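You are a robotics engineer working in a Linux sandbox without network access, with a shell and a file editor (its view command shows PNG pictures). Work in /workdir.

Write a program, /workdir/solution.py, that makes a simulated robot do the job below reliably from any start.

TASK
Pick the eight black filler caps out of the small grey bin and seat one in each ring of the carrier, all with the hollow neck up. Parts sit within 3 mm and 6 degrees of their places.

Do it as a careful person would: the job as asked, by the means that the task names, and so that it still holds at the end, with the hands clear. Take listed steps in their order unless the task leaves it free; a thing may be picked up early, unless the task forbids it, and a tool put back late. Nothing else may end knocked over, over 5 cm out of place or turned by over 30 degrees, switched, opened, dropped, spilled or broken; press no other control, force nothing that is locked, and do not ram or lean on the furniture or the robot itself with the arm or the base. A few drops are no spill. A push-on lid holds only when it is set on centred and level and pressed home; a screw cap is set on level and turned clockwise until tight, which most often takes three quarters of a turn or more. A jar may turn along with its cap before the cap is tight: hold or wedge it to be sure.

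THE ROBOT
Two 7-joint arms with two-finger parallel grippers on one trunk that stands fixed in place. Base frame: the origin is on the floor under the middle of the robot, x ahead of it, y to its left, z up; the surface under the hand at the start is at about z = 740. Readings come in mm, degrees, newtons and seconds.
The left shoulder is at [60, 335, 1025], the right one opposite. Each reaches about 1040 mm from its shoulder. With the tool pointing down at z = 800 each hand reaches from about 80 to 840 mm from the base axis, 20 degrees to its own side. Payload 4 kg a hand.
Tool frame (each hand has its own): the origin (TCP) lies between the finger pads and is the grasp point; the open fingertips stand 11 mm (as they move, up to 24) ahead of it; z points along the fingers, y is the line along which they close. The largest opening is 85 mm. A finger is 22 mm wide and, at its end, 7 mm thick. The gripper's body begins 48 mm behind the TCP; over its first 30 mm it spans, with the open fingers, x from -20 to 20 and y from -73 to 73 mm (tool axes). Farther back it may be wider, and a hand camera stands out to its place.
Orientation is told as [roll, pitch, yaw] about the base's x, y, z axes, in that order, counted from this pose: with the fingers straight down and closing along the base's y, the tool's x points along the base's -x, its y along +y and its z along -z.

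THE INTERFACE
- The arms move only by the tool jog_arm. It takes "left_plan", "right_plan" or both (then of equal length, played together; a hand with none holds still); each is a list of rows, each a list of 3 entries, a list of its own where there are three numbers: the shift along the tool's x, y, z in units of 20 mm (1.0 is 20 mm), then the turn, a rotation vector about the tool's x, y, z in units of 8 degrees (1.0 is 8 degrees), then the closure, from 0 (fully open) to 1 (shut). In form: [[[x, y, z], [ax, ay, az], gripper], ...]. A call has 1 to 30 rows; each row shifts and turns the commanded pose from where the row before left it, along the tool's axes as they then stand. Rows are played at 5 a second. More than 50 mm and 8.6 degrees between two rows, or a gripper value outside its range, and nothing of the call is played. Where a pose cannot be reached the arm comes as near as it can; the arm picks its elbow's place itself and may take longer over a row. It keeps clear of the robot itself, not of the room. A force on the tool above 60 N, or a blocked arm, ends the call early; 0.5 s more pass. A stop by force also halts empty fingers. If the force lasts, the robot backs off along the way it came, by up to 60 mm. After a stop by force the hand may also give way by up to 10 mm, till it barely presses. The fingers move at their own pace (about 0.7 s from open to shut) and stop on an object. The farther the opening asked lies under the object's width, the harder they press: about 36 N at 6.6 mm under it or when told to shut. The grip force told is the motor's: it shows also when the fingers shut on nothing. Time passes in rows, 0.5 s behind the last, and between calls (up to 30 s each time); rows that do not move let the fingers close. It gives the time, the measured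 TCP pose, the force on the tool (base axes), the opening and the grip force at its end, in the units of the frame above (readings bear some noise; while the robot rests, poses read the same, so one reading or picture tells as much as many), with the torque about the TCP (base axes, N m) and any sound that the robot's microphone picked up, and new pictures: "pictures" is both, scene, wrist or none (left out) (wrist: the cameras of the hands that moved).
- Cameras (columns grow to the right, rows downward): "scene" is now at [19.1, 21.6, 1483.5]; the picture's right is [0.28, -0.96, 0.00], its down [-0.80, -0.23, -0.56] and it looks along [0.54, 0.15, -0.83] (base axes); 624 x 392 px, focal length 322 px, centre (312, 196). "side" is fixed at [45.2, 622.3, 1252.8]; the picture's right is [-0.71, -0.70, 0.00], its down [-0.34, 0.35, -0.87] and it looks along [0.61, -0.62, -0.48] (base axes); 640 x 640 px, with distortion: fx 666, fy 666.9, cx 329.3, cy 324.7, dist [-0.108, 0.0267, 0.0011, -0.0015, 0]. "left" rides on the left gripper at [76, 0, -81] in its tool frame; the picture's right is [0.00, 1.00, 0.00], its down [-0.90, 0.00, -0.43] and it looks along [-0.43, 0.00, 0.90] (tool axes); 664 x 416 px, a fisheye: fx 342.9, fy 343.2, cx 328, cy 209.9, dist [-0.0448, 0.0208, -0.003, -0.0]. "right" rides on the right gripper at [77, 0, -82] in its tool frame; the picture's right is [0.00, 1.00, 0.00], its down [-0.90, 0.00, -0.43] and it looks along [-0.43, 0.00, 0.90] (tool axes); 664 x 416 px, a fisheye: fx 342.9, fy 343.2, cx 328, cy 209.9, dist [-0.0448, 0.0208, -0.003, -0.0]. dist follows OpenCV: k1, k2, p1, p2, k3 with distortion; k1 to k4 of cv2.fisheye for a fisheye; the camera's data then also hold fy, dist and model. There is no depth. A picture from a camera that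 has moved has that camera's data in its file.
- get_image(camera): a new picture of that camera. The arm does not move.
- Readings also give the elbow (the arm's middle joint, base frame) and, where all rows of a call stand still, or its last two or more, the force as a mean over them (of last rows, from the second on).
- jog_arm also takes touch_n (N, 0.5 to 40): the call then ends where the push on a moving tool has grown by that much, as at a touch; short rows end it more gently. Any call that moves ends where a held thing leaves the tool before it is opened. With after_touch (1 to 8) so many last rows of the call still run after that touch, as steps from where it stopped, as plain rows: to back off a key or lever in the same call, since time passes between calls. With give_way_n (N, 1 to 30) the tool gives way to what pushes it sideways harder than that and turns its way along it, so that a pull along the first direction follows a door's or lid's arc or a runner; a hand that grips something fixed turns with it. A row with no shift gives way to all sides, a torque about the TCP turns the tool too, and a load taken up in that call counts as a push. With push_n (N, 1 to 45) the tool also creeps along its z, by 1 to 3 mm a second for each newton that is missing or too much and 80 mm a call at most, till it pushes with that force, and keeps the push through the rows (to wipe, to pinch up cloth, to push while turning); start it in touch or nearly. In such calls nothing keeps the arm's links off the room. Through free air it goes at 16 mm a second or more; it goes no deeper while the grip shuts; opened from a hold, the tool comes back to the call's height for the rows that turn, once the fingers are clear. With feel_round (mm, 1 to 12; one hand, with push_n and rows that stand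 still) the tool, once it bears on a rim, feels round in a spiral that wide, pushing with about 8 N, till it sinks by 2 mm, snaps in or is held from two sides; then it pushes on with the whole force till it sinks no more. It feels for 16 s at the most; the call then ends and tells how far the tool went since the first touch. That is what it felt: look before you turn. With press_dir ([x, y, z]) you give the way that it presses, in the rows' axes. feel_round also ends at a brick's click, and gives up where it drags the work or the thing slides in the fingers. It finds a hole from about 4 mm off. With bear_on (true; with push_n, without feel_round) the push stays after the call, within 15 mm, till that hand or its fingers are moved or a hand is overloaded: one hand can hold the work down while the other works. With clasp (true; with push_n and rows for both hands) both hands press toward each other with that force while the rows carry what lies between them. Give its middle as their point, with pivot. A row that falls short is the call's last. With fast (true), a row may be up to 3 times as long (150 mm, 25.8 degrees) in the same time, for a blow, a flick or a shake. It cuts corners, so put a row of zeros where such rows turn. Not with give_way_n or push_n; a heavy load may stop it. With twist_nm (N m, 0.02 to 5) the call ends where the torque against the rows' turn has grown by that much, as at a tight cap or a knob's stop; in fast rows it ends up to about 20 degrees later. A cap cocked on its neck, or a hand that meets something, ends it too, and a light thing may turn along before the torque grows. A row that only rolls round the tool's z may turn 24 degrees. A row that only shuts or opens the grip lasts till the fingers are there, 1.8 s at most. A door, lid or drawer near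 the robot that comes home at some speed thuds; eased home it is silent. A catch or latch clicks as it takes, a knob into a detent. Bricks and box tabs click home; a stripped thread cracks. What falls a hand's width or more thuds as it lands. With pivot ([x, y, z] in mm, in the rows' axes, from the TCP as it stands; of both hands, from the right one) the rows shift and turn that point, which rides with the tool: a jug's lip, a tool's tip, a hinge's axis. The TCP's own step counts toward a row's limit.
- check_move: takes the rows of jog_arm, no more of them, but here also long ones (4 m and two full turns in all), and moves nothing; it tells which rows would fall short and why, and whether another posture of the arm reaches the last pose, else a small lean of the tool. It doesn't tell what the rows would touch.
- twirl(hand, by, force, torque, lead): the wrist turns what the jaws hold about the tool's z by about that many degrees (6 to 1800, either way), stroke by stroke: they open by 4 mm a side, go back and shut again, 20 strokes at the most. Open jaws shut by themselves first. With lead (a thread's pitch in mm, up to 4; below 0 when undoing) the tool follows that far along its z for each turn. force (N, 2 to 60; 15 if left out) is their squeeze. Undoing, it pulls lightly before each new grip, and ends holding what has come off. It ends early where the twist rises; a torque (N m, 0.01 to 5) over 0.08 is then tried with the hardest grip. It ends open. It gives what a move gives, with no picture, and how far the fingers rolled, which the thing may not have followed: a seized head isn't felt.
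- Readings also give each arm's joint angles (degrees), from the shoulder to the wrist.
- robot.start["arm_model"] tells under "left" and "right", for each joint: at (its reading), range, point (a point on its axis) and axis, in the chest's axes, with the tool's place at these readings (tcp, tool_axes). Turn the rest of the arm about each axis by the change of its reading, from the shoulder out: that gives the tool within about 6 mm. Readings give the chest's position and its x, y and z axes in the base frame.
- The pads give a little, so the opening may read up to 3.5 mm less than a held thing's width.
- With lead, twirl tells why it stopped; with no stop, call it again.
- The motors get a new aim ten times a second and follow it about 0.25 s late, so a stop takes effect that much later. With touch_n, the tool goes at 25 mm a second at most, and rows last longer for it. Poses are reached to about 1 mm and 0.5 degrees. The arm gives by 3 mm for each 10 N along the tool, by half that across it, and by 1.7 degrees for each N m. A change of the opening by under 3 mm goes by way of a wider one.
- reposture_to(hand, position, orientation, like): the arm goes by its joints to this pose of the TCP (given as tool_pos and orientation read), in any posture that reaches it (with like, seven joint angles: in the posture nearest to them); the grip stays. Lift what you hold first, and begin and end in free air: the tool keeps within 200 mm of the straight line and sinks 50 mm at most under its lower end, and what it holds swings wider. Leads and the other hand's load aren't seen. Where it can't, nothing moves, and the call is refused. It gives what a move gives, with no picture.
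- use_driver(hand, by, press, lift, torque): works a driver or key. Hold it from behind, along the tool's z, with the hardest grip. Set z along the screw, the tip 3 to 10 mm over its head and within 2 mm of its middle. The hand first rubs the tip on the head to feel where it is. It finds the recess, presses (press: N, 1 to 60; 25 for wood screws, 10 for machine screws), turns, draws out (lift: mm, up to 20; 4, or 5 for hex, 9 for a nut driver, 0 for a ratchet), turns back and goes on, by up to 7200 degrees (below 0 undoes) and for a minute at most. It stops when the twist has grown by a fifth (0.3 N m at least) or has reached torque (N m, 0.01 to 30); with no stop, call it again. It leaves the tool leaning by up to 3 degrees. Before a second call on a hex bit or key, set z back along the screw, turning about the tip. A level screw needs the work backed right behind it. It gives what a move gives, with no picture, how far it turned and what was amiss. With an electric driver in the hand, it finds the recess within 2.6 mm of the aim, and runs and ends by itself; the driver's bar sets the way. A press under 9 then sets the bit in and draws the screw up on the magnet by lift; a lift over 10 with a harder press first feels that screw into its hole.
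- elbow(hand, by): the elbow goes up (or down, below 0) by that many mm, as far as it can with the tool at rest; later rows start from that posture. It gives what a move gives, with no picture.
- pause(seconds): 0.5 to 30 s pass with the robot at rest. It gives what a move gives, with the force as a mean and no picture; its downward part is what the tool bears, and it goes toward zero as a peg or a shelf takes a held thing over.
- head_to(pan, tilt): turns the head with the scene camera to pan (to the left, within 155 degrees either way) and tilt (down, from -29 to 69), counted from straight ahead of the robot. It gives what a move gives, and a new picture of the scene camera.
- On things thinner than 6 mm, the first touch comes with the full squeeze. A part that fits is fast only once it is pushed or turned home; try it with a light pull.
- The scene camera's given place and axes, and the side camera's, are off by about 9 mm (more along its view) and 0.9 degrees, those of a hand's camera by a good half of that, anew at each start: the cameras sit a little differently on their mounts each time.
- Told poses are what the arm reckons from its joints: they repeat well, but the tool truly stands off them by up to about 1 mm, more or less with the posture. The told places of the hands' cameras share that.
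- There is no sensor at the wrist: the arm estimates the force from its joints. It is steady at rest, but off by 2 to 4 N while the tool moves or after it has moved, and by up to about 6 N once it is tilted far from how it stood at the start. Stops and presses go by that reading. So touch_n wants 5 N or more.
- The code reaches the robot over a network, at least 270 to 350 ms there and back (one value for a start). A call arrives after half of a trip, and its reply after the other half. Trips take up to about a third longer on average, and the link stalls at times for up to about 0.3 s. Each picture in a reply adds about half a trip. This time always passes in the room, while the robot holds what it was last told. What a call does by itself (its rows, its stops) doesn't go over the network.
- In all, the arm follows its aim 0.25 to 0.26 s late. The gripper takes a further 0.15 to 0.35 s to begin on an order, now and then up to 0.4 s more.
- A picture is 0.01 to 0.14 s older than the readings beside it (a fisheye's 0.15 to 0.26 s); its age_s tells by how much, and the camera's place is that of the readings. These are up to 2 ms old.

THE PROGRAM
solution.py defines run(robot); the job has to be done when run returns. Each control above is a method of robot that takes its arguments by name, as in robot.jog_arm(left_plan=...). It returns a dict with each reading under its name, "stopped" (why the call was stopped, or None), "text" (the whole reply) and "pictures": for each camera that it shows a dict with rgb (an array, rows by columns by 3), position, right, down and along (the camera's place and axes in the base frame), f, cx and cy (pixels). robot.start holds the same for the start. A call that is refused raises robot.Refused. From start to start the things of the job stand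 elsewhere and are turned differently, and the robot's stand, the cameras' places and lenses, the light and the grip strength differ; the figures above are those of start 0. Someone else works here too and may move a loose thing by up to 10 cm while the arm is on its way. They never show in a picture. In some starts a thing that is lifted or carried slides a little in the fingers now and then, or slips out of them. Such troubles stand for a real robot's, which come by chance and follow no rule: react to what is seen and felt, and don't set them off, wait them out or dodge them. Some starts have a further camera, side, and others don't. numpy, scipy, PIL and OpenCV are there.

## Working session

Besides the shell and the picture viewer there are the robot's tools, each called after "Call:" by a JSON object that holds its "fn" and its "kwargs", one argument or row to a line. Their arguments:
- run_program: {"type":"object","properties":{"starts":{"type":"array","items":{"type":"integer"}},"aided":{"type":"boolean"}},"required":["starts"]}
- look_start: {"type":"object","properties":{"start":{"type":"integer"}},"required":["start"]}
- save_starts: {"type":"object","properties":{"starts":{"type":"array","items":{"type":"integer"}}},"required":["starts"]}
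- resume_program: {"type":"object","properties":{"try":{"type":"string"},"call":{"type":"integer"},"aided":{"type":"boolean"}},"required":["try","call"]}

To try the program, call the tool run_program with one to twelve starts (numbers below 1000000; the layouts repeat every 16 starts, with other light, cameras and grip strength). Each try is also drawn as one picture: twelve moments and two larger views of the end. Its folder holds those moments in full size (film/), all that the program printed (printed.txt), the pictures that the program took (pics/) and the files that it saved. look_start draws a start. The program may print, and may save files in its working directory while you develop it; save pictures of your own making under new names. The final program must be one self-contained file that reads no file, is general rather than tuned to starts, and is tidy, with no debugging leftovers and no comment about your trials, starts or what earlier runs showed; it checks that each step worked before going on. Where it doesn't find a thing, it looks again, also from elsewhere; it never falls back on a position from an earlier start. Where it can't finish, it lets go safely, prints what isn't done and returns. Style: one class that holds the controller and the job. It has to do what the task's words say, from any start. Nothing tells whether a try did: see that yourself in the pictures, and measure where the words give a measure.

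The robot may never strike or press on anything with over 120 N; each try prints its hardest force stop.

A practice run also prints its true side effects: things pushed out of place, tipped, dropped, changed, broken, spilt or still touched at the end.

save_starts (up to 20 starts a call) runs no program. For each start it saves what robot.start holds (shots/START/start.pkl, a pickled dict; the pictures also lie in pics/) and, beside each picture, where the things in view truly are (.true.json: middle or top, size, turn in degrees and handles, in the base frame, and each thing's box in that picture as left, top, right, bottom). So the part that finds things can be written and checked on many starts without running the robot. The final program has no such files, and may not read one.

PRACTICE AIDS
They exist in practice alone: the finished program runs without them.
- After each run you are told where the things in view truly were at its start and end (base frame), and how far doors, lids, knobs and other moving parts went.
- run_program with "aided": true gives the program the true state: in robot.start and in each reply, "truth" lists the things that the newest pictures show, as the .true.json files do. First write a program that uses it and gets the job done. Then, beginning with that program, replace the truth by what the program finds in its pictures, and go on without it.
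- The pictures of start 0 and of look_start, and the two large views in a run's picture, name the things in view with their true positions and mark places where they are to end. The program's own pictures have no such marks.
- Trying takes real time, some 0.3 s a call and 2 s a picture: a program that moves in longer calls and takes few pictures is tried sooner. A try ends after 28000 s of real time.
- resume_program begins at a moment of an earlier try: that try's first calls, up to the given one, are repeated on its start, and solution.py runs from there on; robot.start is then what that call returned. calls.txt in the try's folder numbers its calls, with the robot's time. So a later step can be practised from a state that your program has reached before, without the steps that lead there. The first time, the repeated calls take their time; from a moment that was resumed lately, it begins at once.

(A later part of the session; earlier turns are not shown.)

View /workdir/v/a.png

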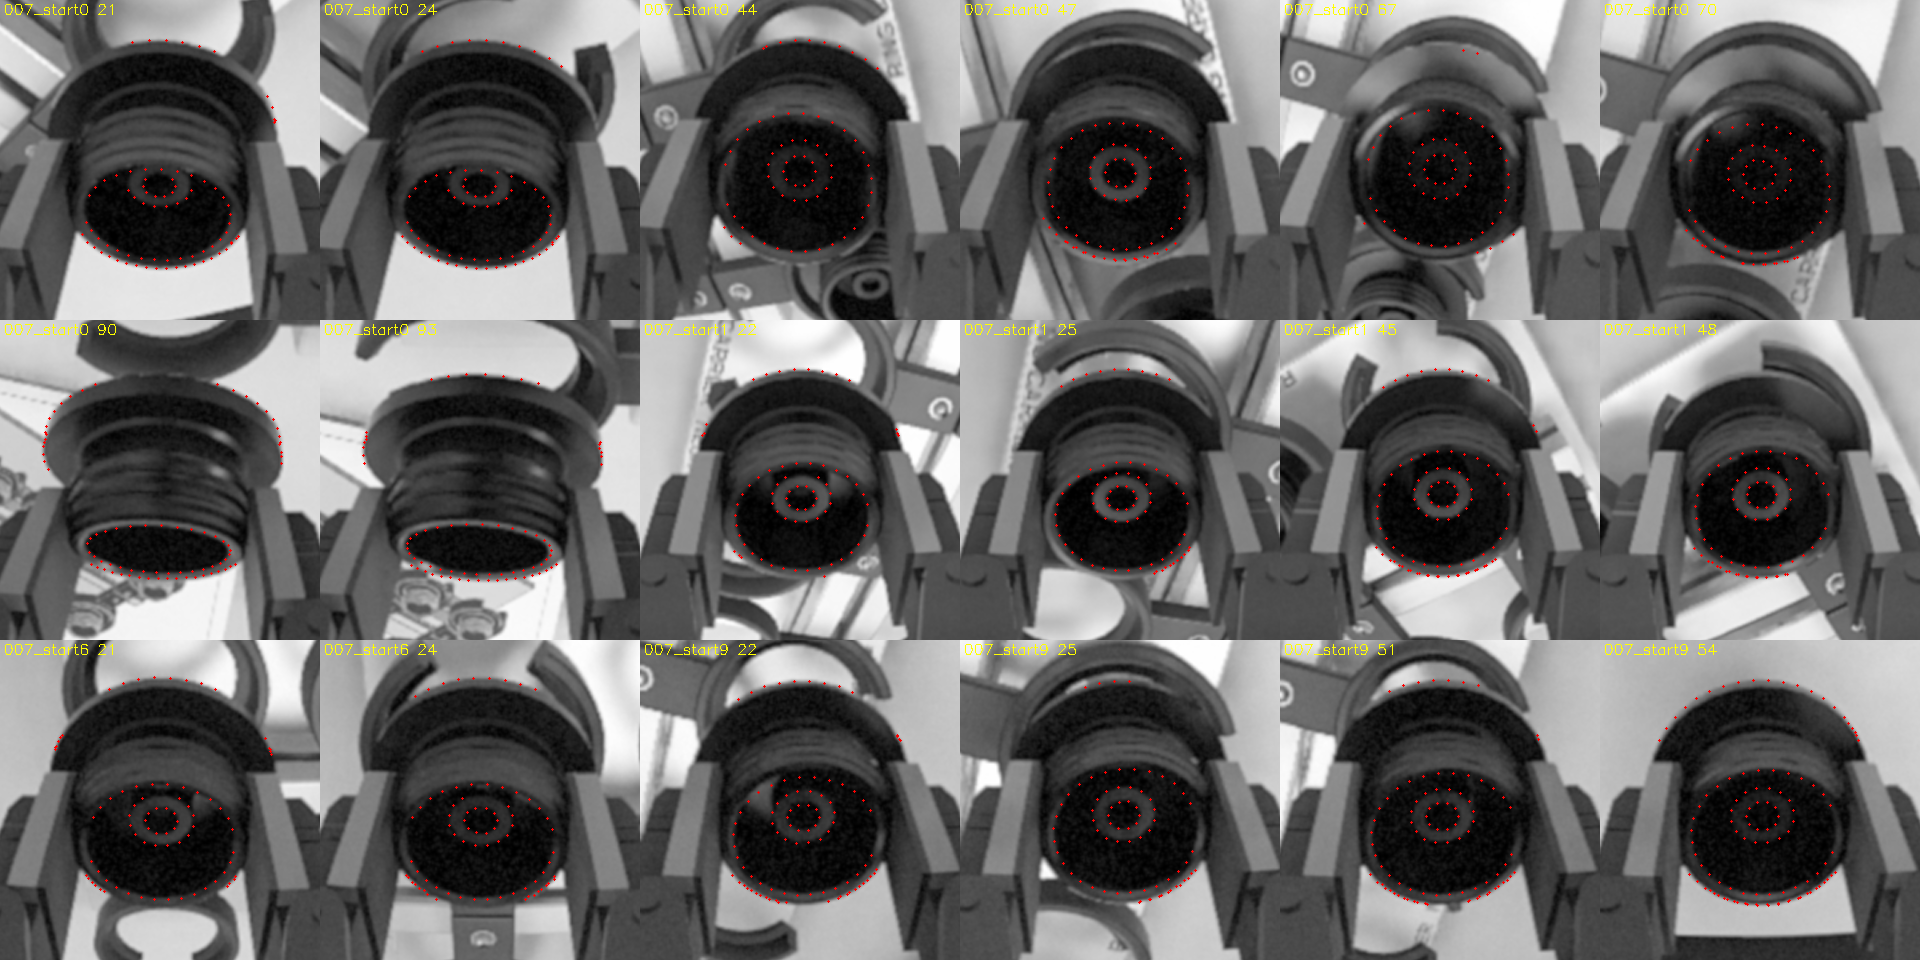

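```bash
cd /workdir && ls . src dev runs && wc -l src/*.py && cat src/p1_base.py
```

```text
.:
dev
pics
runs
shots
solution.py
src
start0
v

dev:
base.py
build.sh
cams0.pkl
collect.py
fit1.py
fit2.py
fit3.py
fit4.py
iktest.py
lg.py
rec.py
show.py
start0.py
t_hold.py
t_plan.py
t_see.py
vis.py
viz.py
x_car.pkl

runs:
002_start0
003_start0
004_start0
005_start0
006_start1
006_start12
006_start13
006_start14
006_start15
006_start19
006_start2
006_start26
006_start5
006_start6
006_start7
006_start9
007_start0
007_start1
007_start6
007_start9

src:
p1_base.py
p2_see.py
p3_do.py
  614 src/p1_base.py
  237 src/p2_see.py
  474 src/p3_do.py
 1325 total
"""Seat eight filler caps, neck up, in the rings of a carrier.

The hand cameras are calibrated on the finger pads and on the things in view.
Carrier, bin and caps are found by fitting their outlines to the pictures.
A cap that lies neck up is taken by the neck. Any other is taken by the flange
or the rib and turned over by passing it to the other hand.

Lengths are in mm, angles in degrees, and poses are 4 x 4 matrices.
"""

import warnings
from types import SimpleNamespace

import cv2
import numpy as np
from scipy import ndimage
from scipy.spatial.distance import cdist
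from scipy.spatial.transform import Rotation

HANDS = ("left", "right")
OTHER = {"left": "right", "right": "left"}
SIDE = {"left": 1.0, "right": -1.0}
POINTING_DOWN = np.diag([-1.0, 1.0, -1.0, 1.0])
FULL_OPENING = 85.0
ROUGH_TABLE_Z = 740.0
TRAVEL_HEIGHT = 145.0  # of the TCP over the table
APPROACH = 50.0  # from the last look at a cap to the grasp
STANDOFF = 70.0  # between the hands before and after a cap is passed on
MOST_TROUBLES = 3

# A cap's frame: origin in its middle, z toward the neck's mouth, x along the rib.
CAP_END = 17.5
FLANGE_R, FLANGE_LOW, FLANGE_HIGH = 26.9, -8.6, -3.5
NECK_R, MOUTH_R, MOUTH_Z = 19.1, 15.0, 16.8
BOSS_R, BORE_R, BOSS_Z = 7.0, 3.5, 7.5  # the small tube inside the neck
# How a cap can lie (on its mouth, its rib or its side): lean, height of its middle, yaws.
RESTS = ((180.0, 17.5, [0]), (18.4, 17.5, range(0, 360, 30)), (113.0, 23.4, range(0, 360, 20)))

# The carrier's frame: origin under its middle, x along the rows.
RINGS = np.array([(x, y) for y in (-64.0, 64.0) for x in (-120.0, -40.0, 40.0, 120.0)])
RING_R, RING_WALL_R, LEDGE_R = 33.4, 29.2, 23.7
RING_LOW, LEDGE_Z, RING_HIGH = 48.8, 53.7, 63.0
SEAT_Z = 63.0  # of a seated cap's middle

BIN_HALF, BIN_HIGH, BIN_WALL, BIN_FLOOR = 150.0, 60.0, 3.0, 5.0

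# Ways to hold a cap. The pads meet it at the height contact and reach past that by depth.
# The hand comes from the neck's side (facing 180) or the rib's, with this opening, at one
# of the spins about the cap's axis and one of the tilts about its own closing line.
NECK = SimpleNamespace(width=38.2, opening=51.0, facing=180.0, contact=9.0, depth=6.5,
                       spins=range(0, 360, 15), tilts=range(-30, 31, 10), cost=0.0)
FLANGE = SimpleNamespace(width=53.8, opening=63.0, facing=0.0, contact=-6.0, depth=13.0,
                         spins=range(0, 360, 15), tilts=range(-90, 91, 10), cost=4.0)
RIB = SimpleNamespace(width=6.0, opening=20.0, facing=0.0, contact=-13.0, depth=2.5,
                      spins=(0, 180), tilts=range(-20, 21, 10), cost=12.0)

# Where a hand surveys the table from: x, y toward its own side, and yaw.
LOOKOUTS = ((610, 190, 180), (520, 260, 110), (690, 90, 180), (640, 400, 160), (380, 150, 180))

# By how much a fit may shift a thing along x, y, z and turn it about them.
FIXED = (1e-4,) * 6
MOUNT_PLAY = (5.0, 5.0, 8.0, 0.7, 0.7, 0.7)
LYING_PLAY = (5.0, 5.0, 0.3, 0.7, 0.7, 20.0)
STANDING_PLAY = (2.0, 2.0, 0.2, 0.02, 0.02, 1.0)
HELD_PLAY = (2.0, 0.5, 2.0, 0.5, 4.0, 0.5)
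SEATED_PLAY = (2.0, 2.0, 1.0, 2.0, 2.0, 1e-4)

# The part of the table that is mapped, as cells.
CELL = 3.0
MAP_X, MAP_Y = np.arange(101.0, 1100.0, CELL), np.arange(-810.0, 810.0, CELL)


# --- Poses -------------------------------------------------------------------

def unit(v):
    return v / np.maximum(np.linalg.norm(v, axis=-1, keepdims=True), 1e-9)


def shift(x=0.0, y=0.0, z=0.0):
    """Translations; the arguments may be arrays."""
    offset = np.stack(np.broadcast_arrays(x, y, z), -1)
    pose = np.tile(np.eye(4), offset.shape[:-1] + (1, 1))
    pose[..., :3, 3] = offset
    return pose


def turn(x=0.0, y=0.0, z=0.0):
    """Rotations by rotation vectors; the arguments may be arrays."""
    vector = np.stack(np.broadcast_arrays(x, y, z), -1)
    pose = np.tile(np.eye(4), vector.shape[:-1] + (1, 1))
    matrices = Rotation.from_rotvec(vector.reshape(-1, 3), degrees=True).as_matrix()
    pose[..., :3, :3] = matrices.reshape(vector.shape + (3,))
    return pose


def turn_between(a, b):
    """The rotation vector, in the axes of a, that turns pose a into pose b."""
    return Rotation.from_matrix(a[:3, :3].T @ b[:3, :3]).as_rotvec(degrees=True)


def to_world(pose, points):
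    return points @ np.swapaxes(pose[..., :3, :3], -1, -2) + pose[..., None, :3, 3]


def to_local(pose, points):
    return (points - pose[:3, 3]) @ pose[:3, :3]


def distance(a, b):
    return np.linalg.norm(a[..., :3, 3] - b[..., :3, 3], axis=-1)


def axis_angle(a, b):
    """The angle between the z axes of two poses."""
    return np.degrees(np.arccos(np.clip((a[..., :3, 2] * b[..., :3, 2]).sum(-1), -1, 1)))


def aligned(pose, like):
    """A pose turned about its own z so that it is as near as can be to another."""
    return pose @ turn(z=np.degrees(np.arctan2(like[:3, 0] @ pose[:3, 1], like[:3, 0] @ pose[:3, 0])))


def combinations(*values):
    return [grid.ravel() for grid in np.meshgrid(*values, indexing="ij")]


def straight_path(start, goal, step):
    """Poses from start (left out) to goal, at most step mm and 8 degrees apart."""
    rotation = turn_between(start, goal)
    count = max(1.0, distance(start, goal) / step, np.linalg.norm(rotation) / 8.0)
    part = np.linspace(0.0, 1.0, int(np.ceil(count)) + 1)[1:]
    path = start @ turn(*np.outer(rotation, part))
    path[:, :3, 3] = start[:3, 3] + np.outer(part, goal[:3, 3] - start[:3, 3])
    return path


def roll_pitch_yaw(pose):
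    with warnings.catch_warnings():
        warnings.simplefilter("ignore")  # gimbal lock does no harm here
        return Rotation.from_matrix((pose @ POINTING_DOWN)[:3, :3]).as_euler("xyz", degrees=True)


# --- The arms ----------------------------------------------------------------

def arm_model(start, hand):
    """An arm's joint axes and tool pose in the base frame, at the start's angles."""
    model = start["arm_model"][hand]
    chest = shift(*start["chest position"])
    chest[:3, :3] = np.transpose(start["chest axes"])
    tool = shift(*model["tcp"])
    tool[:3, :3] = Rotation.from_matrix(np.transpose(model["tool_axes"])).as_matrix()
    axes = unit(np.array(model["axis"]) @ chest[:3, :3].T)
    limits = np.array(model["range"])
    limits[3, 0] += 12.0  # a stretched elbow has no reach to spare
    return SimpleNamespace(
        at=np.array(model["at"]), limits=limits, tool=chest @ tool,
        points=to_world(chest, np.array(model["point"])), axes=axes,
        crosses=[np.cross(np.eye(3), axis) for axis in axes])


def forward(arm, angles):
    """Tool poses, joint places and joint axes for rows of joint angles."""
    change = np.radians(angles - arm.at)[..., None, None]
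    link = np.tile(np.eye(4), (len(angles), 1, 1))
    points, axes = [], []
    for i, cross in enumerate(arm.crosses):
        points.append(link[:, :3, :3] @ arm.points[i] + link[:, :3, 3])
        axes.append(link[:, :3, :3] @ arm.axes[i])
        link[:, :3, :3] = link[:, :3, :3] @ (
            np.eye(3) + np.sin(change[:, i]) * cross + (1 - np.cos(change[:, i])) * (cross @ cross))
        link[:, :3, 3] = points[-1] - link[:, :3, :3] @ arm.points[i]
    return link @ arm.tool, np.stack(points, 1), np.stack(axes, 1)


def inverse(arm, goals, angles, rounds, elbow_up=False):
    """Joint angles for tool poses by least joint motion, and what is left short."""
    for _ in range(rounds):
        tools, points, axes = forward(arm, angles)
        twist = Rotation.from_matrix(goals[:, :3, :3] @ np.swapaxes(tools[:, :3, :3], 1, 2))
        error = np.hstack([(goals - tools)[:, :3, 3] / 300, twist.as_rotvec()])
        columns = np.concatenate([np.cross(axes, tools[:, None, :3, 3] - points) / 300, axes], 2)
        if elbow_up:
            columns[:, 2] = 0
        normal = np.swapaxes(columns, 1, 2) @ columns + 1e-3 * np.eye(6)
        step = (columns @ np.linalg.solve(normal, error[..., None]))[..., 0]
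        angles = angles + np.degrees(step / np.maximum(1, 2 * np.abs(step).max(1, keepdims=True)))
    return angles, 300 * np.linalg.norm(error, axis=1)


def joint_room(arm, angles):
    """How far the joint nearest to an end of its range is from it."""
    return np.minimum(angles - arm.limits[:, 0], arm.limits[:, 1] - angles).min(-1)


def postures(arm, goals):
    """Elbow-up joint angles for tool poses, and their joint room (-99: out of reach)."""
    length = np.linalg.norm(arm.tool[:3, 3] - arm.points[5])
    wrist = goals[:, :3, 3] - length * goals[:, :3, 2] - arm.points[1]
    angles = np.tile([0.0, 45.0, 0.0, 75.0, 0.0, 65.0, 0.0], (len(goals), 1))
    angles[:, 0] = np.degrees(np.arctan2(wrist[:, 1], wrist[:, 0])) * arm.axes[0, 2]
    tools = forward(arm, angles)[0]
    across = goals[:, :3, 0]
    angles[:, 6] = (np.sign(arm.axes[6] @ arm.tool[:3, 2]) * np.degrees(np.arctan2(
        (across * tools[:, :3, 1]).sum(1), (across * tools[:, :3, 0]).sum(1))))
    angles, short = inverse(arm, goals, angles, 14, elbow_up=True)
    angles = (angles + 180) % 360 - 180
    return angles, np.where(short < 1.0, joint_room(arm, angles), -99.0)


# --- Shapes ------------------------------------------------------------------
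# A shape is made of upright tubes (x, y, low z, high z, inner r, outer r) and of
# boxes (low corner, high corner). Its edges are rows of a point and a tangent.

def shape(tubes=(), boxes=(), edges=(), flanks=(), mouth=None, boss=None):
    boxes = np.array(boxes, float).reshape(-1, 2, 3)
    size = max([np.linalg.norm(np.abs(box).max(0)) for box in boxes]
               + [np.hypot(np.hypot(x, y) + outer, max(-low, high))
                  for x, y, low, high, _, outer in tubes])
    return SimpleNamespace(tubes=list(tubes), boxes=boxes, edges=list(edges), flanks=flanks,
                           mouth=mouth, boss=boss, size=size)


def circle(x, y, z, radius, count, first=0.0, last=360.0):
    angle = np.radians(first + (last - first) * (np.arange(count) + 0.5) / count)
    cos, sin = np.cos(angle), np.sin(angle)
    return np.stack([x + radius * cos, y + radius * sin, z + 0 * cos, -sin, cos, 0 * cos], 1)


def segment(start, end, count):
    start, end = np.array(start, float), np.array(end, float)
    part = (np.arange(count)[:, None] + 0.5) / count
    return np.hstack([start + part * (end - start), np.tile(unit(end - start), (count, 1))])


def cap_shape():
    rims = [(FLANGE_LOW, FLANGE_R), (FLANGE_HIGH, FLANGE_R), (15.0, NECK_R), (CAP_END, 17.4)]
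    return shape(
        tubes=[(0, 0, FLANGE_LOW, FLANGE_HIGH, 0, FLANGE_R), (0, 0, FLANGE_HIGH, 3, 0, 18.2),
               (0, 0, 3, 15, 0, NECK_R), (0, 0, 15, CAP_END, 0, 17.4)],
        edges=[circle(0, 0, z, radius, 48) for z, radius in rims],
        flanks=[(FLANGE_LOW, FLANGE_HIGH, FLANGE_R, 2), (4, 14, NECK_R, 4)],
        mouth=circle(0, 0, MOUTH_Z, MOUTH_R, 32),
        boss=np.vstack([circle(0, 0, BOSS_Z, BOSS_R, 16) * (1, 1, 1, -1, -1, -1),
                        circle(0, 0, BOSS_Z, BORE_R, 10)]))


def carrier_shape():
    tubes, edges = [], []
    rims = [(RING_LOW, RING_R), (RING_LOW, LEDGE_R), (LEDGE_Z, LEDGE_R),
            (RING_HIGH, RING_WALL_R), (RING_HIGH, RING_R)]
    for x, y in RINGS:
        gap = 90 * np.sign(y)
        tubes += [(x, y, RING_LOW, LEDGE_Z, LEDGE_R, RING_R),
                  (x, y, LEDGE_Z, RING_HIGH, RING_WALL_R, RING_R)]
        edges += [circle(x, y, z, radius, 24, gap + 48, gap + 312) for z, radius in rims]
    arms = [((x - 11, -33, 46), (x + 11, 33, 57)) for x in RINGS[:4, 0]]
    return shape(tubes, arms, edges)


def bin_shape():
    outer, inner, boxes = BIN_HALF, BIN_HALF - BIN_WALL, []
    for low, high in ((-outer, -inner), (inner, outer)):
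        boxes += [((low, -outer, 0), (high, outer, BIN_HIGH)),
                  ((-outer, low, 0), (outer, high, BIN_HIGH))]
    ends = np.array([(inner, 15 - inner, BIN_HIGH), (inner, inner - 15, BIN_HIGH)])
    mouth = np.vstack([segment(*to_world(turn(z=yaw), ends), 40) for yaw in (0, 90, 180, 270)])
    return shape(boxes=boxes + [((-outer, -outer, 0), (outer, outer, BIN_FLOOR))], mouth=mouth)


def fingertip(opening):
    """How far the fingertips stand ahead of the TCP: they swing on links."""
    return 11.0 + 0.93 * (np.sqrt(57.1 ** 2 - (opening / 2 - 4.9) ** 2) - 43.0)


def gripper_shape(opening):
    """Pads, their backs and the knuckles, then the links and the body."""
    tip, boxes = fingertip(opening), []
    for half, inner, outer, near, far in ((11, 0, 6.5, 0, 38), (7.5, 6.5, 13.5, 6, 42),
                                          (14, 0, 33, 41, 58)):
        inner, outer = opening / 2 + inner, opening / 2 + outer
        boxes += [((-half, inner, tip - far), (half, outer, tip - near)),
                  ((-half, -outer, tip - far), (half, -inner, tip - near))]
    return shape([(0, 0, -150, -78, 0, 42)], boxes + [((-20, -73, -90), (20, 73, tip - 56))])


def pads_shape(opening):
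    tip, edges = fingertip(opening), []
    for y in (-opening / 2, opening / 2):
        edges += [segment((-6, y, tip), (6, y, tip), 12),
                  segment((-11, y, tip - 5), (-11, y, tip - 33), 20)]
    return shape(boxes=gripper_shape(opening).boxes[:2], edges=edges)


def hand_spheres(opening):
    """Spheres (x, y, z, radius) in the tool frame that outline the hand and its camera."""
    spheres = []
    for low, high in gripper_shape(opening).boxes:
        for x, y in zip(*combinations((low[0], high[0]), (low[1], high[1]))):
            spheres += [(x, y, z, 0) for z in np.linspace(low[2], high[2], 7)]
        for x in (low[0], high[0]):
            count = int((high[1] - low[1]) / 7) + 2
            spheres += [(x, y, high[2], 0) for y in np.linspace(low[1], high[1], count)[1:-1]]
    spheres += [(0, 0, z, 48) for z in range(-100, -320, -35)]
    spheres += [(80, 0, -92, 32), (50, 0, -115, 25), (-50, 0, -115, 30),
                (52, -25, -165, 30), (52, 25, -165, 30)]
    return np.array(spheres, float)


CAP, CARRIER, BIN = cap_shape(), carrier_shape(), bin_shape()
CARRIER_BASE = shape(boxes=[((-165, -100, 0), (165, 100, 6)), ((-150, -20, 6), (150, 20, 46))])
CAP_BULK = shape([(0, 0, -CAP_END, FLANGE_LOW, 0, 21)] + CAP.tubes)


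def grasp_pose(grip, tilt):
    """The tool's pose in a cap's frame; tilted, the pads' low corners keep their height."""
    aside = 6.0 * np.sin(np.radians(tilt))
    return (shift(z=grip.contact) @ turn(y=grip.facing + tilt)
            @ shift(aside, 0, grip.depth - np.abs(aside) - fingertip(grip.width)))


def backed_off(tools, length):
    """Tools moved as steeply upward as is possible at right angles to their closing line."""
    closing = tools[..., :3, 1]
    way = unit((0.0, 0.0, 1.0) - closing * closing[..., 2:])
    return shift(*np.moveaxis(length * way, -1, 0)) @ tools


def thing(form, pose):
    return SimpleNamespace(form=form, pose=pose, views=[])


def gap_to(form, pose, points):
    """The signed distance from points to a shape."""
    local = to_local(pose, points)
    gap = np.full(points.shape[:-1], np.inf)
    for x, y, low, high, inner, outer in form.tubes:
        radius = np.hypot(local[..., 0] - x, local[..., 1] - y)
        across = np.maximum(radius - outer, inner - radius) if inner else radius - outer
        along = np.maximum(low - local[..., 2], local[..., 2] - high)
        gap = np.minimum(gap, np.hypot(np.maximum(across, 0), np.maximum(along, 0))
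                         + np.minimum(np.maximum(across, along), 0))
    for low, high in form.boxes:
        out = np.maximum(low - local, local - high)
        gap = np.minimum(gap, np.linalg.norm(np.maximum(out, 0), axis=-1)
                         + np.minimum(out.max(-1), 0))
    return gap


def sight_meets(form, pose, eye, points, limit=np.inf, grow=0.0):
    """Which lines of sight meet a shape; with limit=1, only before they reach the points."""
    eye = to_local(pose, eye)
    sight = to_local(pose, points) - eye
    sight[np.abs(sight) < 1e-6] = 1e-6
    met = np.zeros(len(sight), bool)
    if (np.linalg.norm(np.cross(eye, unit(sight)), axis=1) > form.size + 2 * grow).all():
        return met
    for x, y, low, high, inner, outer in form.tubes:
        ends = (np.array([[low - grow], [high + grow]]) - eye[2]) / sight[:, 2]
        enter, leave = np.maximum(ends.min(0), 0), np.minimum(ends.max(0), limit)
        origin = eye[:2] - (x, y)
        a, b = (sight[:, :2] ** 2).sum(1), sight[:, :2] @ origin
        at = np.stack([np.minimum(np.maximum(-b / a, enter), leave), enter, leave])
        radius = np.sqrt(np.abs(a * at * at + 2 * b * at + origin @ origin))
        met |= (enter <= leave) & (radius[0] <= outer + grow) & (radius.max(0) >= inner - grow)
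    for low, high in form.boxes:
        first, second = (low - grow - eye) / sight, (high + grow - eye) / sight
        met |= (np.maximum(np.minimum(first, second).max(1), 0)
                <= np.minimum(np.maximum(first, second).min(1), limit))
    return met


def outline(form, pose, eye):
    """A shape's edges as seen from eye: points, and normals from dark to light.

    inside marks those within the silhouette, and trust tells how sharp each is.
    """
    eye, edges = to_local(pose, eye), [np.zeros((0, 6))] + form.edges
    for low, high, radius, count in form.flanks:
        spread = np.arccos(radius / max(np.hypot(*eye[:2]), radius))
        for angle in np.arctan2(eye[1], eye[0]) + np.array([-spread, spread]):
            x, y = radius * np.cos(angle), radius * np.sin(angle)
            edges.append(segment((x, y, low), (x, y, high), count))
    parts = [np.vstack(edges)]
    if form.mouth is not None and eye[2] - form.mouth[0, 2] > 0.3 * np.linalg.norm(eye):
        parts.append(form.mouth)
        if form.boss is not None:
            at_mouth = form.boss[:, :2] + eye[:2] * (MOUTH_Z - BOSS_Z) / (eye[2] - BOSS_Z)
            parts.append(form.boss[np.linalg.norm(at_mouth, axis=1) < MOUTH_R - 2])
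    edges = np.vstack(parts)
    part = np.repeat(range(len(parts)), [len(each) for each in parts])
    points, inside = edges[:, :3], part > 0
    normals = unit(np.cross(points - eye, edges[:, 3:]))
    ahead = sight_meets(form, shift(), eye, points + 0.3 * normals)
    behind = sight_meets(form, shift(), eye, points - 0.3 * normals)
    normals[ahead & ~inside] *= -1
    trust = np.ones(len(points))
    if form.boss is not None:  # a mouth seen aslant blends with the rim at its near and far side
        trust[part == 1] = np.clip(0.7 - 2 * np.abs(normals[part == 1, 2]), 0, 1)
    return selected(SimpleNamespace(points=to_world(pose, points), normals=normals @ pose[:3, :3].T,
                                    inside=inside, trust=trust), (ahead != behind) | inside)


def selected(edges, keep):
    return SimpleNamespace(**{name: values[keep] for name, values in vars(edges).items()})


# --- Pictures ----------------------------------------------------------------

def project(view, points):
    """Pixels of points in a fisheye view."""
    local = to_local(view.pose, points)
    radius = np.maximum(np.hypot(local[..., 0], local[..., 1]), 1e-9)
    angle = np.minimum(np.arctan2(radius, local[..., 2]), 1.6)
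    bent = angle * np.polyval(view.lens, angle * angle)
    return local[..., :2] * (bent / radius)[..., None] * view.focal + view.centre


def sights(view, pixels):
    """Points 1 mm from the camera on the lines of sight of pixels."""
    flat = (pixels - view.centre) / view.focal
    angle = bent = np.maximum(np.linalg.norm(flat, axis=-1, keepdims=True), 1e-9)
    for _ in range(5):
        angle = bent / np.polyval(view.lens, angle * angle)
    return to_world(view.pose, np.hstack([flat * np.sin(angle) / bent, np.cos(angle)]))


def sample(image, pixels):
    """An image's values at pixels; 0 outside it."""
    flat = pixels.reshape(-1, 2)
    rows = np.vstack([flat, np.zeros((-len(flat) % 256 + 256, 2))]).astype(np.float32)
    values = cv2.remap(image, rows.reshape(-1, 256, 2), None, cv2.INTER_LINEAR)
    return values.ravel()[:len(flat)].reshape(pixels.shape[:-1])


def coarse_mask(view, test):
    """A picture-sized mask from a test of the line of sight of every fourth pixel."""
    height, width = view.grey.shape
    rows, columns = combinations(np.arange(1.5, height, 4), np.arange(1.5, width, 4))
    mask = test(sights(view, np.stack([columns, rows], 1))).reshape(len(np.unique(rows)), -1)
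    return cv2.resize(mask.astype(np.float32), (width, height))


def nearest_edges(view, edges, reach):
    """The rising edge across each outline point, within reach pixels.

    Gives its offset in pixels, its contrast, and the pixels per mm along the normal.
    """
    points, normals = edges.points, edges.normals
    pixels = project(view, points)
    tangents = unit(np.cross(normals, points - view.pose[:3, 3]))
    along = unit(project(view, points + tangents) - pixels)
    across = along[:, ::-1] * (-1, 1)
    scale = ((project(view, points + normals) - pixels) * across).sum(1)
    across *= np.sign(scale)[:, None]
    steps = np.arange(-reach - 1, reach + 1.1, 0.5)
    line = pixels[:, None] + across[:, None] * steps[:, None]
    profile = sum(sample(view.grey, line + side * along[:, None]) for side in (-1, 0, 1)) / 3
    slope, steps = profile[:, 2:] - profile[:, :-2], steps[1:-1]
    best = np.argmax((slope * np.exp(-0.5 * (steps / reach) ** 2))[:, 1:-1], 1) + 1
    before, peak, after = (slope[np.arange(len(best)), best + i] for i in (-1, 0, 1))
    fine = np.clip((before - after) / np.minimum(before - 2 * peak + after, -1e-6), -2, 2) / 4
    level = profile[np.arange(len(best)), best + 1]
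    return steps[best] + fine, peak / (np.abs(level) + 12), np.abs(scale)


def edge_score(view, edges, width, moves=None):
    """How plainly, up to 1, the picture turns from dark to light at edges, for each of moves."""
    points = edges.points if moves is None else edges.points + moves[:, None]
    inner = sample(view.grey, project(view, points - width * edges.normals))
    outer = sample(view.grey, project(view, points + width * edges.normals))
    return np.clip((outer - inner) / (outer + inner + 24) / 0.3, -0.5, 1)


def map_points(z):
    return np.stack(np.broadcast_arrays(MAP_X[:, None], MAP_Y, z), -1)


def best_match(layer, pattern, yaws):
    """Slide and turn pattern(x, y) over a map: the best score, x, y and yaw."""
    span = np.arange(-75, 76) * CELL
    grid = np.stack(np.broadcast_arrays(span[:, None], span, 0.0), -1)
    matches = []
    for yaw in yaws:
        local = to_local(turn(z=yaw), grid)
        kernel = pattern(local[..., 0], local[..., 1]).astype(np.float32)
        kernel /= np.where(kernel > 0, (kernel > 0).sum(), (kernel < 0).sum())
        score = cv2.filter2D(layer.astype(np.float32), -1, kernel.astype(np.float32),
                             borderType=cv2.BORDER_CONSTANT)
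        i, j = np.unravel_index(score.argmax(), score.shape)
        matches.append((score[i, j], MAP_X[i], MAP_Y[j], yaw))
    return max(matches)


def carrier_pattern(x, y):
    """1 on the carrier's rings and arms, -1 on the light ground beside them."""
    radius = np.min([np.hypot(x - ring_x, y - ring_y) for ring_x, ring_y in RINGS], 0)
    from_arm = np.min([np.abs(x - ring_x) for ring_x in RINGS[:4, 0]], 0)
    dark = ((radius > LEDGE_R) & (radius < RING_R) & (np.abs(y) < 88)
            | (from_arm < 9) & (np.abs(y) < 33))
    light = (radius > RING_R + 4) & (radius < RING_R + 14) & ((from_arm > 15) | (np.abs(y) > 64))
    return dark * 1.0 - light


def bin_pattern(x, y):
    """1 just inside the bin's rim, -1 just outside it."""
    out = np.maximum(np.abs(x), np.abs(y)) - BIN_HALF
    return ((out < 0) & (out > -60)) * 1.0 - ((out > 0) & (out < 30))


def camera_pose(picture):
    pose = shift(*picture["position"])
    axes = np.transpose([picture["right"], picture["down"], picture["along"]])
    pose[:3, :3] = Rotation.from_matrix(axes).as_matrix()
    return pose


def in_sight(view, points, things=(), but=None):
    """Which points lie in the picture, with no hand or dark thing in line with them."""
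    pixels = project(view, points)
    seen = ((pixels > 4) & (pixels < np.array(view.grey.shape[::-1]) - 5)).all(1)
    seen &= np.linalg.norm(pixels - view.centre, axis=1) < 0.53 * view.grey.shape[1]
    for item in view.covers + list(things):
        if item is not but and seen.any():
            limit, grow = (1.0, 0.0) if item.form is BIN else (np.inf, 1.5)
            seen[seen] = ~sight_meets(item.form, item.pose, view.pose[:3, 3], points[seen],
                                      limit, grow)
    return seen


def visible_outline(view, item, things=()):
    edges = outline(item.form, item.pose, view.pose[:3, 3])
    if all(item.form is not form for form in (CAP, CARRIER, BIN)):
        return edges
    seen = in_sight(view, edges.points, things, item)
    if item.form is CAP:
        seen[edges.inside] = in_sight(view, edges.points[edges.inside], but=item)
    return selected(edges, seen)


def support(views, item, things=(), width=1.2):
    """The mean edge scores of a thing's silhouette and of its inside, and their point counts."""
    scores, inside = [], []
    for view in views:
        edges = visible_outline(view, item, things)
        pixel = distance(view.pose, item.pose) / view.focal[0]
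        scores.append(edge_score(view, edges, max(width, 1.5 * pixel)))
        inside.append(edges.inside)
    scores, inside = np.concatenate(scores), np.concatenate(inside)
    return SimpleNamespace(rim=scores[~inside].sum() / max((~inside).sum(), 1),
                           mouth=scores[inside].sum() / max(inside.sum(), 1),
                           both=scores.sum() / max(len(scores), 25),
                           count=(~inside).sum(), mouth_count=inside.sum())


def edge_rates(frame, edges):
    """How far edges move along their normals for small shifts and turns of a frame."""
    normals = edges.normals @ frame[:3, :3]
    return np.hstack([normals, np.radians(np.cross(to_local(frame, edges.points), normals))])


def mapped(view, image, z):
    """An image laid on the plane at height z, and where that is not hidden by a hand."""
    if view.clear is None:
        view.clear = coarse_mask(view, lambda points: in_sight(view, points))
        view.clear = cv2.erode(view.clear, np.ones((5, 5)))
    pixels = project(view, map_points(z))
    return sample(image, pixels), sample(view.clear, pixels) > 0.99


def cell_of(points):
    cells = np.rint((points[..., :2] - (MAP_X[0], MAP_Y[0])) / CELL).astype(int)
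    return (np.clip(cells[..., 0], 0, len(MAP_X) - 1), np.clip(cells[..., 1], 0, len(MAP_Y) - 1))


def disc(outer, inner=-1.0):
    span = np.arange(-int(outer / CELL), int(outer / CELL) + 1) * CELL
    radius = np.hypot(span[:, None], span)
    return ((radius <= outer) & (radius > inner)).astype(np.uint8)


def dark_spots(view, z):
    """Places at height z where something dark of a cap's size is seen, the plainest first."""
    level, seen = mapped(view, np.log(view.grey + 12), z)
    means, enough = [], True
    for kernel in (disc(20), disc(43, 33)):
        kernel = kernel / kernel.sum()
        share = cv2.filter2D(seen.astype(np.float32), -1, kernel)
        means.append(cv2.filter2D(level * seen, -1, kernel) / np.maximum(share, 0.1))
        enough &= share > 0.6
    contrast = (means[1] - means[0]) * enough
    peaks = (contrast > 0.3) & (contrast == ndimage.maximum_filter(contrast, 13))
    spots = map_points(z)[peaks]
    middle = np.minimum(means[0] + 0.65 * contrast, np.log(0.55 * np.percentile(view.grey, 80)))
    plain = np.ones(len(spots), bool)
    for radii, sign, least in (((6, 11, 15), -1, 0.85), ((38,), 1, 0.65)):
        cells = cell_of(spots[:, None] + np.vstack([circle(0, 0, 0, r, 24)[:, :3] for r in radii]))
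        agree = seen[cells] & (sign * (level[cells] - middle[peaks][:, None]) > 0)
        plain &= agree.sum(1) > least * seen[cells].sum(1)
    return spots[plain][np.argsort(-contrast[peaks][plain])]


def rib_direction(views, pose):
    """The turn about a neck-down cap's z that lays its x along the rib."""
    span = np.arange(-18, 18.1, 0.75)
    grid = np.stack(np.broadcast_arrays(span[:, None], span, FLANGE_LOW - 4), -1)
    total = 0
    for view in views:
        points = to_world(pose, grid.reshape(-1, 3))
        patch = np.log(sample(view.grey, project(view, points)) + 12).reshape(grid.shape[:2])
        along_x, along_y = np.gradient(ndimage.gaussian_filter(patch, 1.0))
        inner = (np.hypot(grid[..., 0], grid[..., 1]) < 15) & in_sight(view, points).reshape(
            patch.shape)
        total += ((along_x + 1j * along_y)[inner] ** 2).sum()
    return np.degrees(np.angle(total)) / 2 + 90
```

```bash
cd /workdir && cat src/p2_see.py
```

```text
# --- The job -----------------------------------------------------------------

class CapSeater:
    """Looks, plans and moves. A step that goes wrong raises RuntimeError."""

    def __init__(self, robot):
        self.robot, self.now = robot, robot.start
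        self.arms = {hand: arm_model(robot.start, hand) for hand in HANDS}
        self.mounts = {
            hand: np.linalg.inv(self.tool(hand)) @ camera_pose(robot.start["pictures"][hand])
            for hand in HANDS}
        self.closure = dict.fromkeys(HANDS, 0.0)
        self.held = {}  # hand: its grip, and the cap's pose in its tool frame
        self.table_z = ROUGH_TABLE_Z
        self.carrier = self.bin = None
        self.caps, self.filled, self.views = [], set(), []
        self.table_seen = np.zeros((len(MAP_X), len(MAP_Y)), bool)
        self.other_seen = self.table_seen.copy()
        self.free_room = np.full(self.table_seen.shape, np.inf)
        self.calibrated = self.surveyed = False
        self.misses = []  # tool poses at which a grasp failed

    # Readings and pictures

    def tool(self, hand):
        pose = shift(*self.now[hand + "_tool_pos"])
        pose[:3, :3] = Rotation.from_euler("xyz", self.now[hand + "_orientation"],
                                           degrees=True).as_matrix()
        return pose @ POINTING_DOWN

    def opening(self, hand):
        return self.now[hand + "_gripper_width"]

    def angles(self, hand):
        return np.array(self.now[hand + "_joint angles"])

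    def view_of(self, hand, picture):
        rgb = picture["rgb"].astype(np.float32)
        red, green, blue = cv2.split(np.log(cv2.GaussianBlur(rgb, (0, 0), 2.0) + 8))
        covers = [thing(gripper_shape(self.opening(each)), self.tool(each)) for each in HANDS]
        held = {each: thing(CAP, self.tool(each) @ hold.pose) for each, hold in self.held.items()}
        return SimpleNamespace(
            hand=hand, tool=self.tool(hand), pose=self.tool(hand) @ self.mounts[hand],
            opening=self.opening(hand), covers=covers + list(held.values()), held=held,
            clear=None, spots=None,
            focal=np.array([picture["f"], picture["fy"]]),
            centre=np.array([picture["cx"], picture["cy"]]),
            lens=np.append(picture["dist"][3::-1], 1.0),
            grey=cv2.GaussianBlur(rgb.mean(2), (0, 0), 0.6), green=green - (red + blue) / 2)

    def look(self, hand):
        self.take(self.robot.pause(seconds=0.5))
        view = self.view_of(hand, self.robot.get_image(camera=hand)["pictures"][hand])
        self.views = self.views[-7:] + [view]
        return view

    # Fitting outlines

    def seat_pose(self, ring):
        return self.carrier.pose @ shift(*RINGS[ring], SEAT_Z)

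    def things(self):
        seated = [thing(CAP, self.seat_pose(ring)) for ring in self.filled]
        return [item for item in (self.carrier, self.bin) if item] + self.caps + seated

    def adjust(self, fits, reaches, things=(), axes=None, mounts=False):
        """Move things, and with mounts the cameras, till their outlines lie on the edges seen.

        fits holds a thing, its views and its play: by how much it may shift and turn
        along axes. Edges are sought within each of reaches (pixels) in turn.
        """
        play = np.ravel([each for _, _, each in fits] + [MOUNT_PLAY if mounts else FIXED] * 2)
        moved = np.zeros(len(play))
        axes = turn() if axes is None else shift(*-axes[:3, 3]) @ axes
        for reach in reaches:
            normal, pull = np.diag(play ** -2), -moved * play ** -2
            frames = [shift(*item.pose[:3, 3]) @ axes for item, _, _ in fits]
            for slot, (item, views, _) in enumerate(fits):
                for view in views:
                    edges = visible_outline(view, item, things)
                    if len(edges.points) == 0:
                        continue
                    offset, contrast, scale = nearest_edges(view, edges, reach)
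                    weight = (edges.trust * np.clip(contrast / 0.15, 0, 1) ** 2
                              / (1 + (offset / (0.4 * reach)) ** 2) ** 2)
                    rows = np.zeros((len(offset), len(fits) + 2, 6))
                    rows[:, slot] = edge_rates(frames[slot], edges)
                    rows[:, HANDS.index(view.hand) - 2] = -edge_rates(view.pose, edges)
                    rows = rows.reshape(len(offset), -1) * scale[:, None]
                    normal += rows.T @ (rows * weight[:, None])
                    pull += rows.T @ (offset * weight)
            step = np.linalg.solve(normal, pull)
            moved += step
            steps = [shift(*each[:3]) @ turn(*each[3:]) for each in step.reshape(-1, 6)]
            for (item, _, _), frame, each in zip(fits, frames, steps):
                item.pose = frame @ each @ np.linalg.inv(frame) @ item.pose
            if mounts:
                for hand, each in zip(HANDS, steps[-2:]):
                    self.remount(hand, self.mounts[hand] @ each, [v for f in fits for v in f[1]])

    def remount(self, hand, mount, views=()):
        self.mounts[hand] = mount
        for view in self.views + list(views):
            if view.hand == hand:
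                view.pose, view.clear = view.tool @ mount, None

    def find_pads(self, hand):
        """Shift a hand's camera so that its open pads are where the pictures show them."""
        views = [view for view in self.views if view.hand == hand]
        view = SimpleNamespace(**vars(views[-1]))
        view.grey = np.max([each.grey for each in views], 0)
        pads = thing(pads_shape(view.opening), view.tool)
        best = np.zeros(3)
        for step in (3.0, 0.75):
            edges = outline(pads.form, pads.pose, view.pose[:3, 3])
            grid = best + step * np.transpose(combinations(*[range(-n, n + 1) for n in (5, 5, 8)]))
            scores = edge_score(view, edges, step * 0.8, -grid @ view.pose[:3, :3].T)
            best = grid[scores.mean(1).argmax()]
        self.remount(hand, self.mounts[hand] @ shift(*best), [view])
        return pads, [view], FIXED

    # Finding things

    def map_ground(self, view, z):
        """Where a view shows the table's colour on the plane at z, and where another."""
        green, seen = mapped(view, view.green, z)
        bright = mapped(view, view.grey, z)[0] > 0.3 * np.percentile(view.grey, 80)
        low, high = np.percentile(green[seen & bright], (5, 80))
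        table = (green > (low + high) / 2) & bright
        return seen & table, seen & ~table

    def find_furniture(self, views, pads):
        """Find carrier and bin anew; tells whether both are plainly seen."""
        dark, rim, weights = 0, 0, np.full((2, 1, 1), 0.5)
        for view in views:
            grey, seen = mapped(view, view.grey, self.table_z + 58)
            table, other = self.map_ground(view, self.table_z + BIN_HIGH)
            dark += seen * (grey < 0.45 * np.percentile(view.grey, 80))
            rim += other * 1.0 - table
            weights = weights + [seen, table | other]
        _, x, y, yaw = best_match(dark / weights[0], carrier_pattern, range(0, 180, 4))
        self.carrier = thing(CARRIER, shift(x, y, self.table_z) @ turn(z=yaw))
        rim = rim / weights[1] * (gap_to(CARRIER_BASE, self.carrier.pose,
                                         map_points(self.table_z)) > 20)
        _, x, y, yaw = best_match(rim, bin_pattern, range(0, 90, 4))
        self.bin = thing(BIN, shift(x, y, self.table_z) @ turn(z=yaw))
        fits = [(self.carrier, views, (10, 10, 2, 0.1, 0.1, 4)),
                (self.bin, views, (10, 10, 2, 0.1, 0.1, 4))]
        fits += pads
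        self.adjust(fits, (12, 9, 6, 4, 3, 2, 2), self.things(), mounts=bool(pads))
        return (support(views, self.carrier, self.things()).rim > 0.6
                and support(views, self.bin, self.things()).mouth > 0.15)

    def map_obstacles(self, view):
        """Whatever large thing hides the table, save carrier and bin, is kept away from."""
        table, other = self.map_ground(view, self.table_z)
        points = map_points(self.table_z)[other]
        for form, item in ((BIN, self.bin), (CARRIER, self.carrier), (CARRIER_BASE, self.carrier)):
            other[other] = ~sight_meets(form, item.pose, view.pose[:3, 3], points, grow=8.0)
            points = map_points(self.table_z)[other]
        self.table_seen |= table
        self.other_seen |= other
        blocked = cv2.morphologyEx((self.other_seen & ~self.table_seen).astype(np.uint8),
                                   cv2.MORPH_OPEN, disc(39))
        self.free_room = CELL * ndimage.distance_transform_edt(1 - blocked)

    def floor_under(self, point):
        if np.abs(to_local(self.bin.pose, point)[:2]).max() < BIN_HALF:
            return self.table_z + BIN_FLOOR
        on_base = gap_to(CARRIER_BASE, self.carrier.pose, np.append(point[:2], self.table_z)) < 1
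        return self.table_z + 6.0 * on_base

    def identify(self, point, views, things):
        """The cap that best explains the outlines near a point, or None."""
        offsets = np.transpose(combinations(np.arange(-12, 13, 3.0), np.arange(-12, 13, 3.0), [0]))
        trials = []
        for lean, height, yaws in RESTS:
            ranking = []
            for yaw in yaws:
                pose = shift(*point[:2], self.floor_under(point) + height) @ turn(z=yaw) @ turn(lean)
                total, count = 0, 20
                for view in views:
                    edges = visible_outline(view, thing(CAP, pose), things)
                    scores = edge_score(view, edges, 2.2, offsets)
                    total, count = total + scores.sum(1), count + len(edges.points)
                ranking.append((total.max() / count, shift(*offsets[total.argmax()]) @ pose))
            trials += sorted(ranking, key=lambda trial: -trial[0])[:2]
        best, least = None, 0.66
        for _, pose in trials:
            cap = thing(CAP, pose)
            self.adjust([(cap, views, LYING_PLAY)], (5, 3, 2, 2), things)
            found = support(views, cap, things)
            score = found.rim + 0.3 * (found.mouth - 0.7) * (found.mouth_count > 10)
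            if found.count >= 30 and score > least:
                best, least = cap, score
        if best:
            best.views = views
            if best.pose[2, 2] < -0.9:
                best.pose = best.pose @ turn(z=rib_direction(views, best.pose))
        return best

    def spots_in(self, view):
        if view.spots is None:
            spots = dark_spots(view, self.table_z + 23)
            spots = spots[(self.free_room[cell_of(spots)] > 10)
                          & (np.linalg.norm(spots - view.pose[:3, 3], axis=1) < 600)]
            view.spots = spots[in_sight(view, spots, [self.carrier])]
        return view.spots

    def views_showing(self, point):
        """The newest views with a dark spot at a point."""
        return [view for view in self.views
                if (np.linalg.norm(self.spots_in(view) - point, axis=1) < 16).any()][-3:]

    def find_caps(self, view):
        """Bring the list of loose caps up to date with a view."""
        for cap in list(self.caps):
            points = to_world(cap.pose, circle(0, 0, 0, 14, 24)[:, :3] * np.tile([[1], [0.3]], (12, 1)))
            level = sample(view.grey, project(view, points))
            if (in_sight(view, points, self.things(), cap).all() and level.std() < 0.08 * level.mean()
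                    and support([view], cap, self.things()).rim < 0.15):
                self.caps = [each for each in self.caps if each is not cap]
        for spot in self.spots_in(view):
            near = [cap for cap in self.caps if distance(cap.pose, shift(*spot)) < 33]
            if any(support([view], cap, self.things(), 2.5).rim > 0.6 for cap in near):
                continue
            self.learn_cap(spot, near)

    def learn_cap(self, spot, replaced):
        others = [item for item in self.things() if all(item is not cap for cap in replaced)]
        views = self.views_showing(spot)
        cap = self.identify(spot, views, others) if views else None
        if cap:
            self.caps = [each for each in self.caps if distance(each.pose, cap.pose) > 33] + [cap]
        return cap
```

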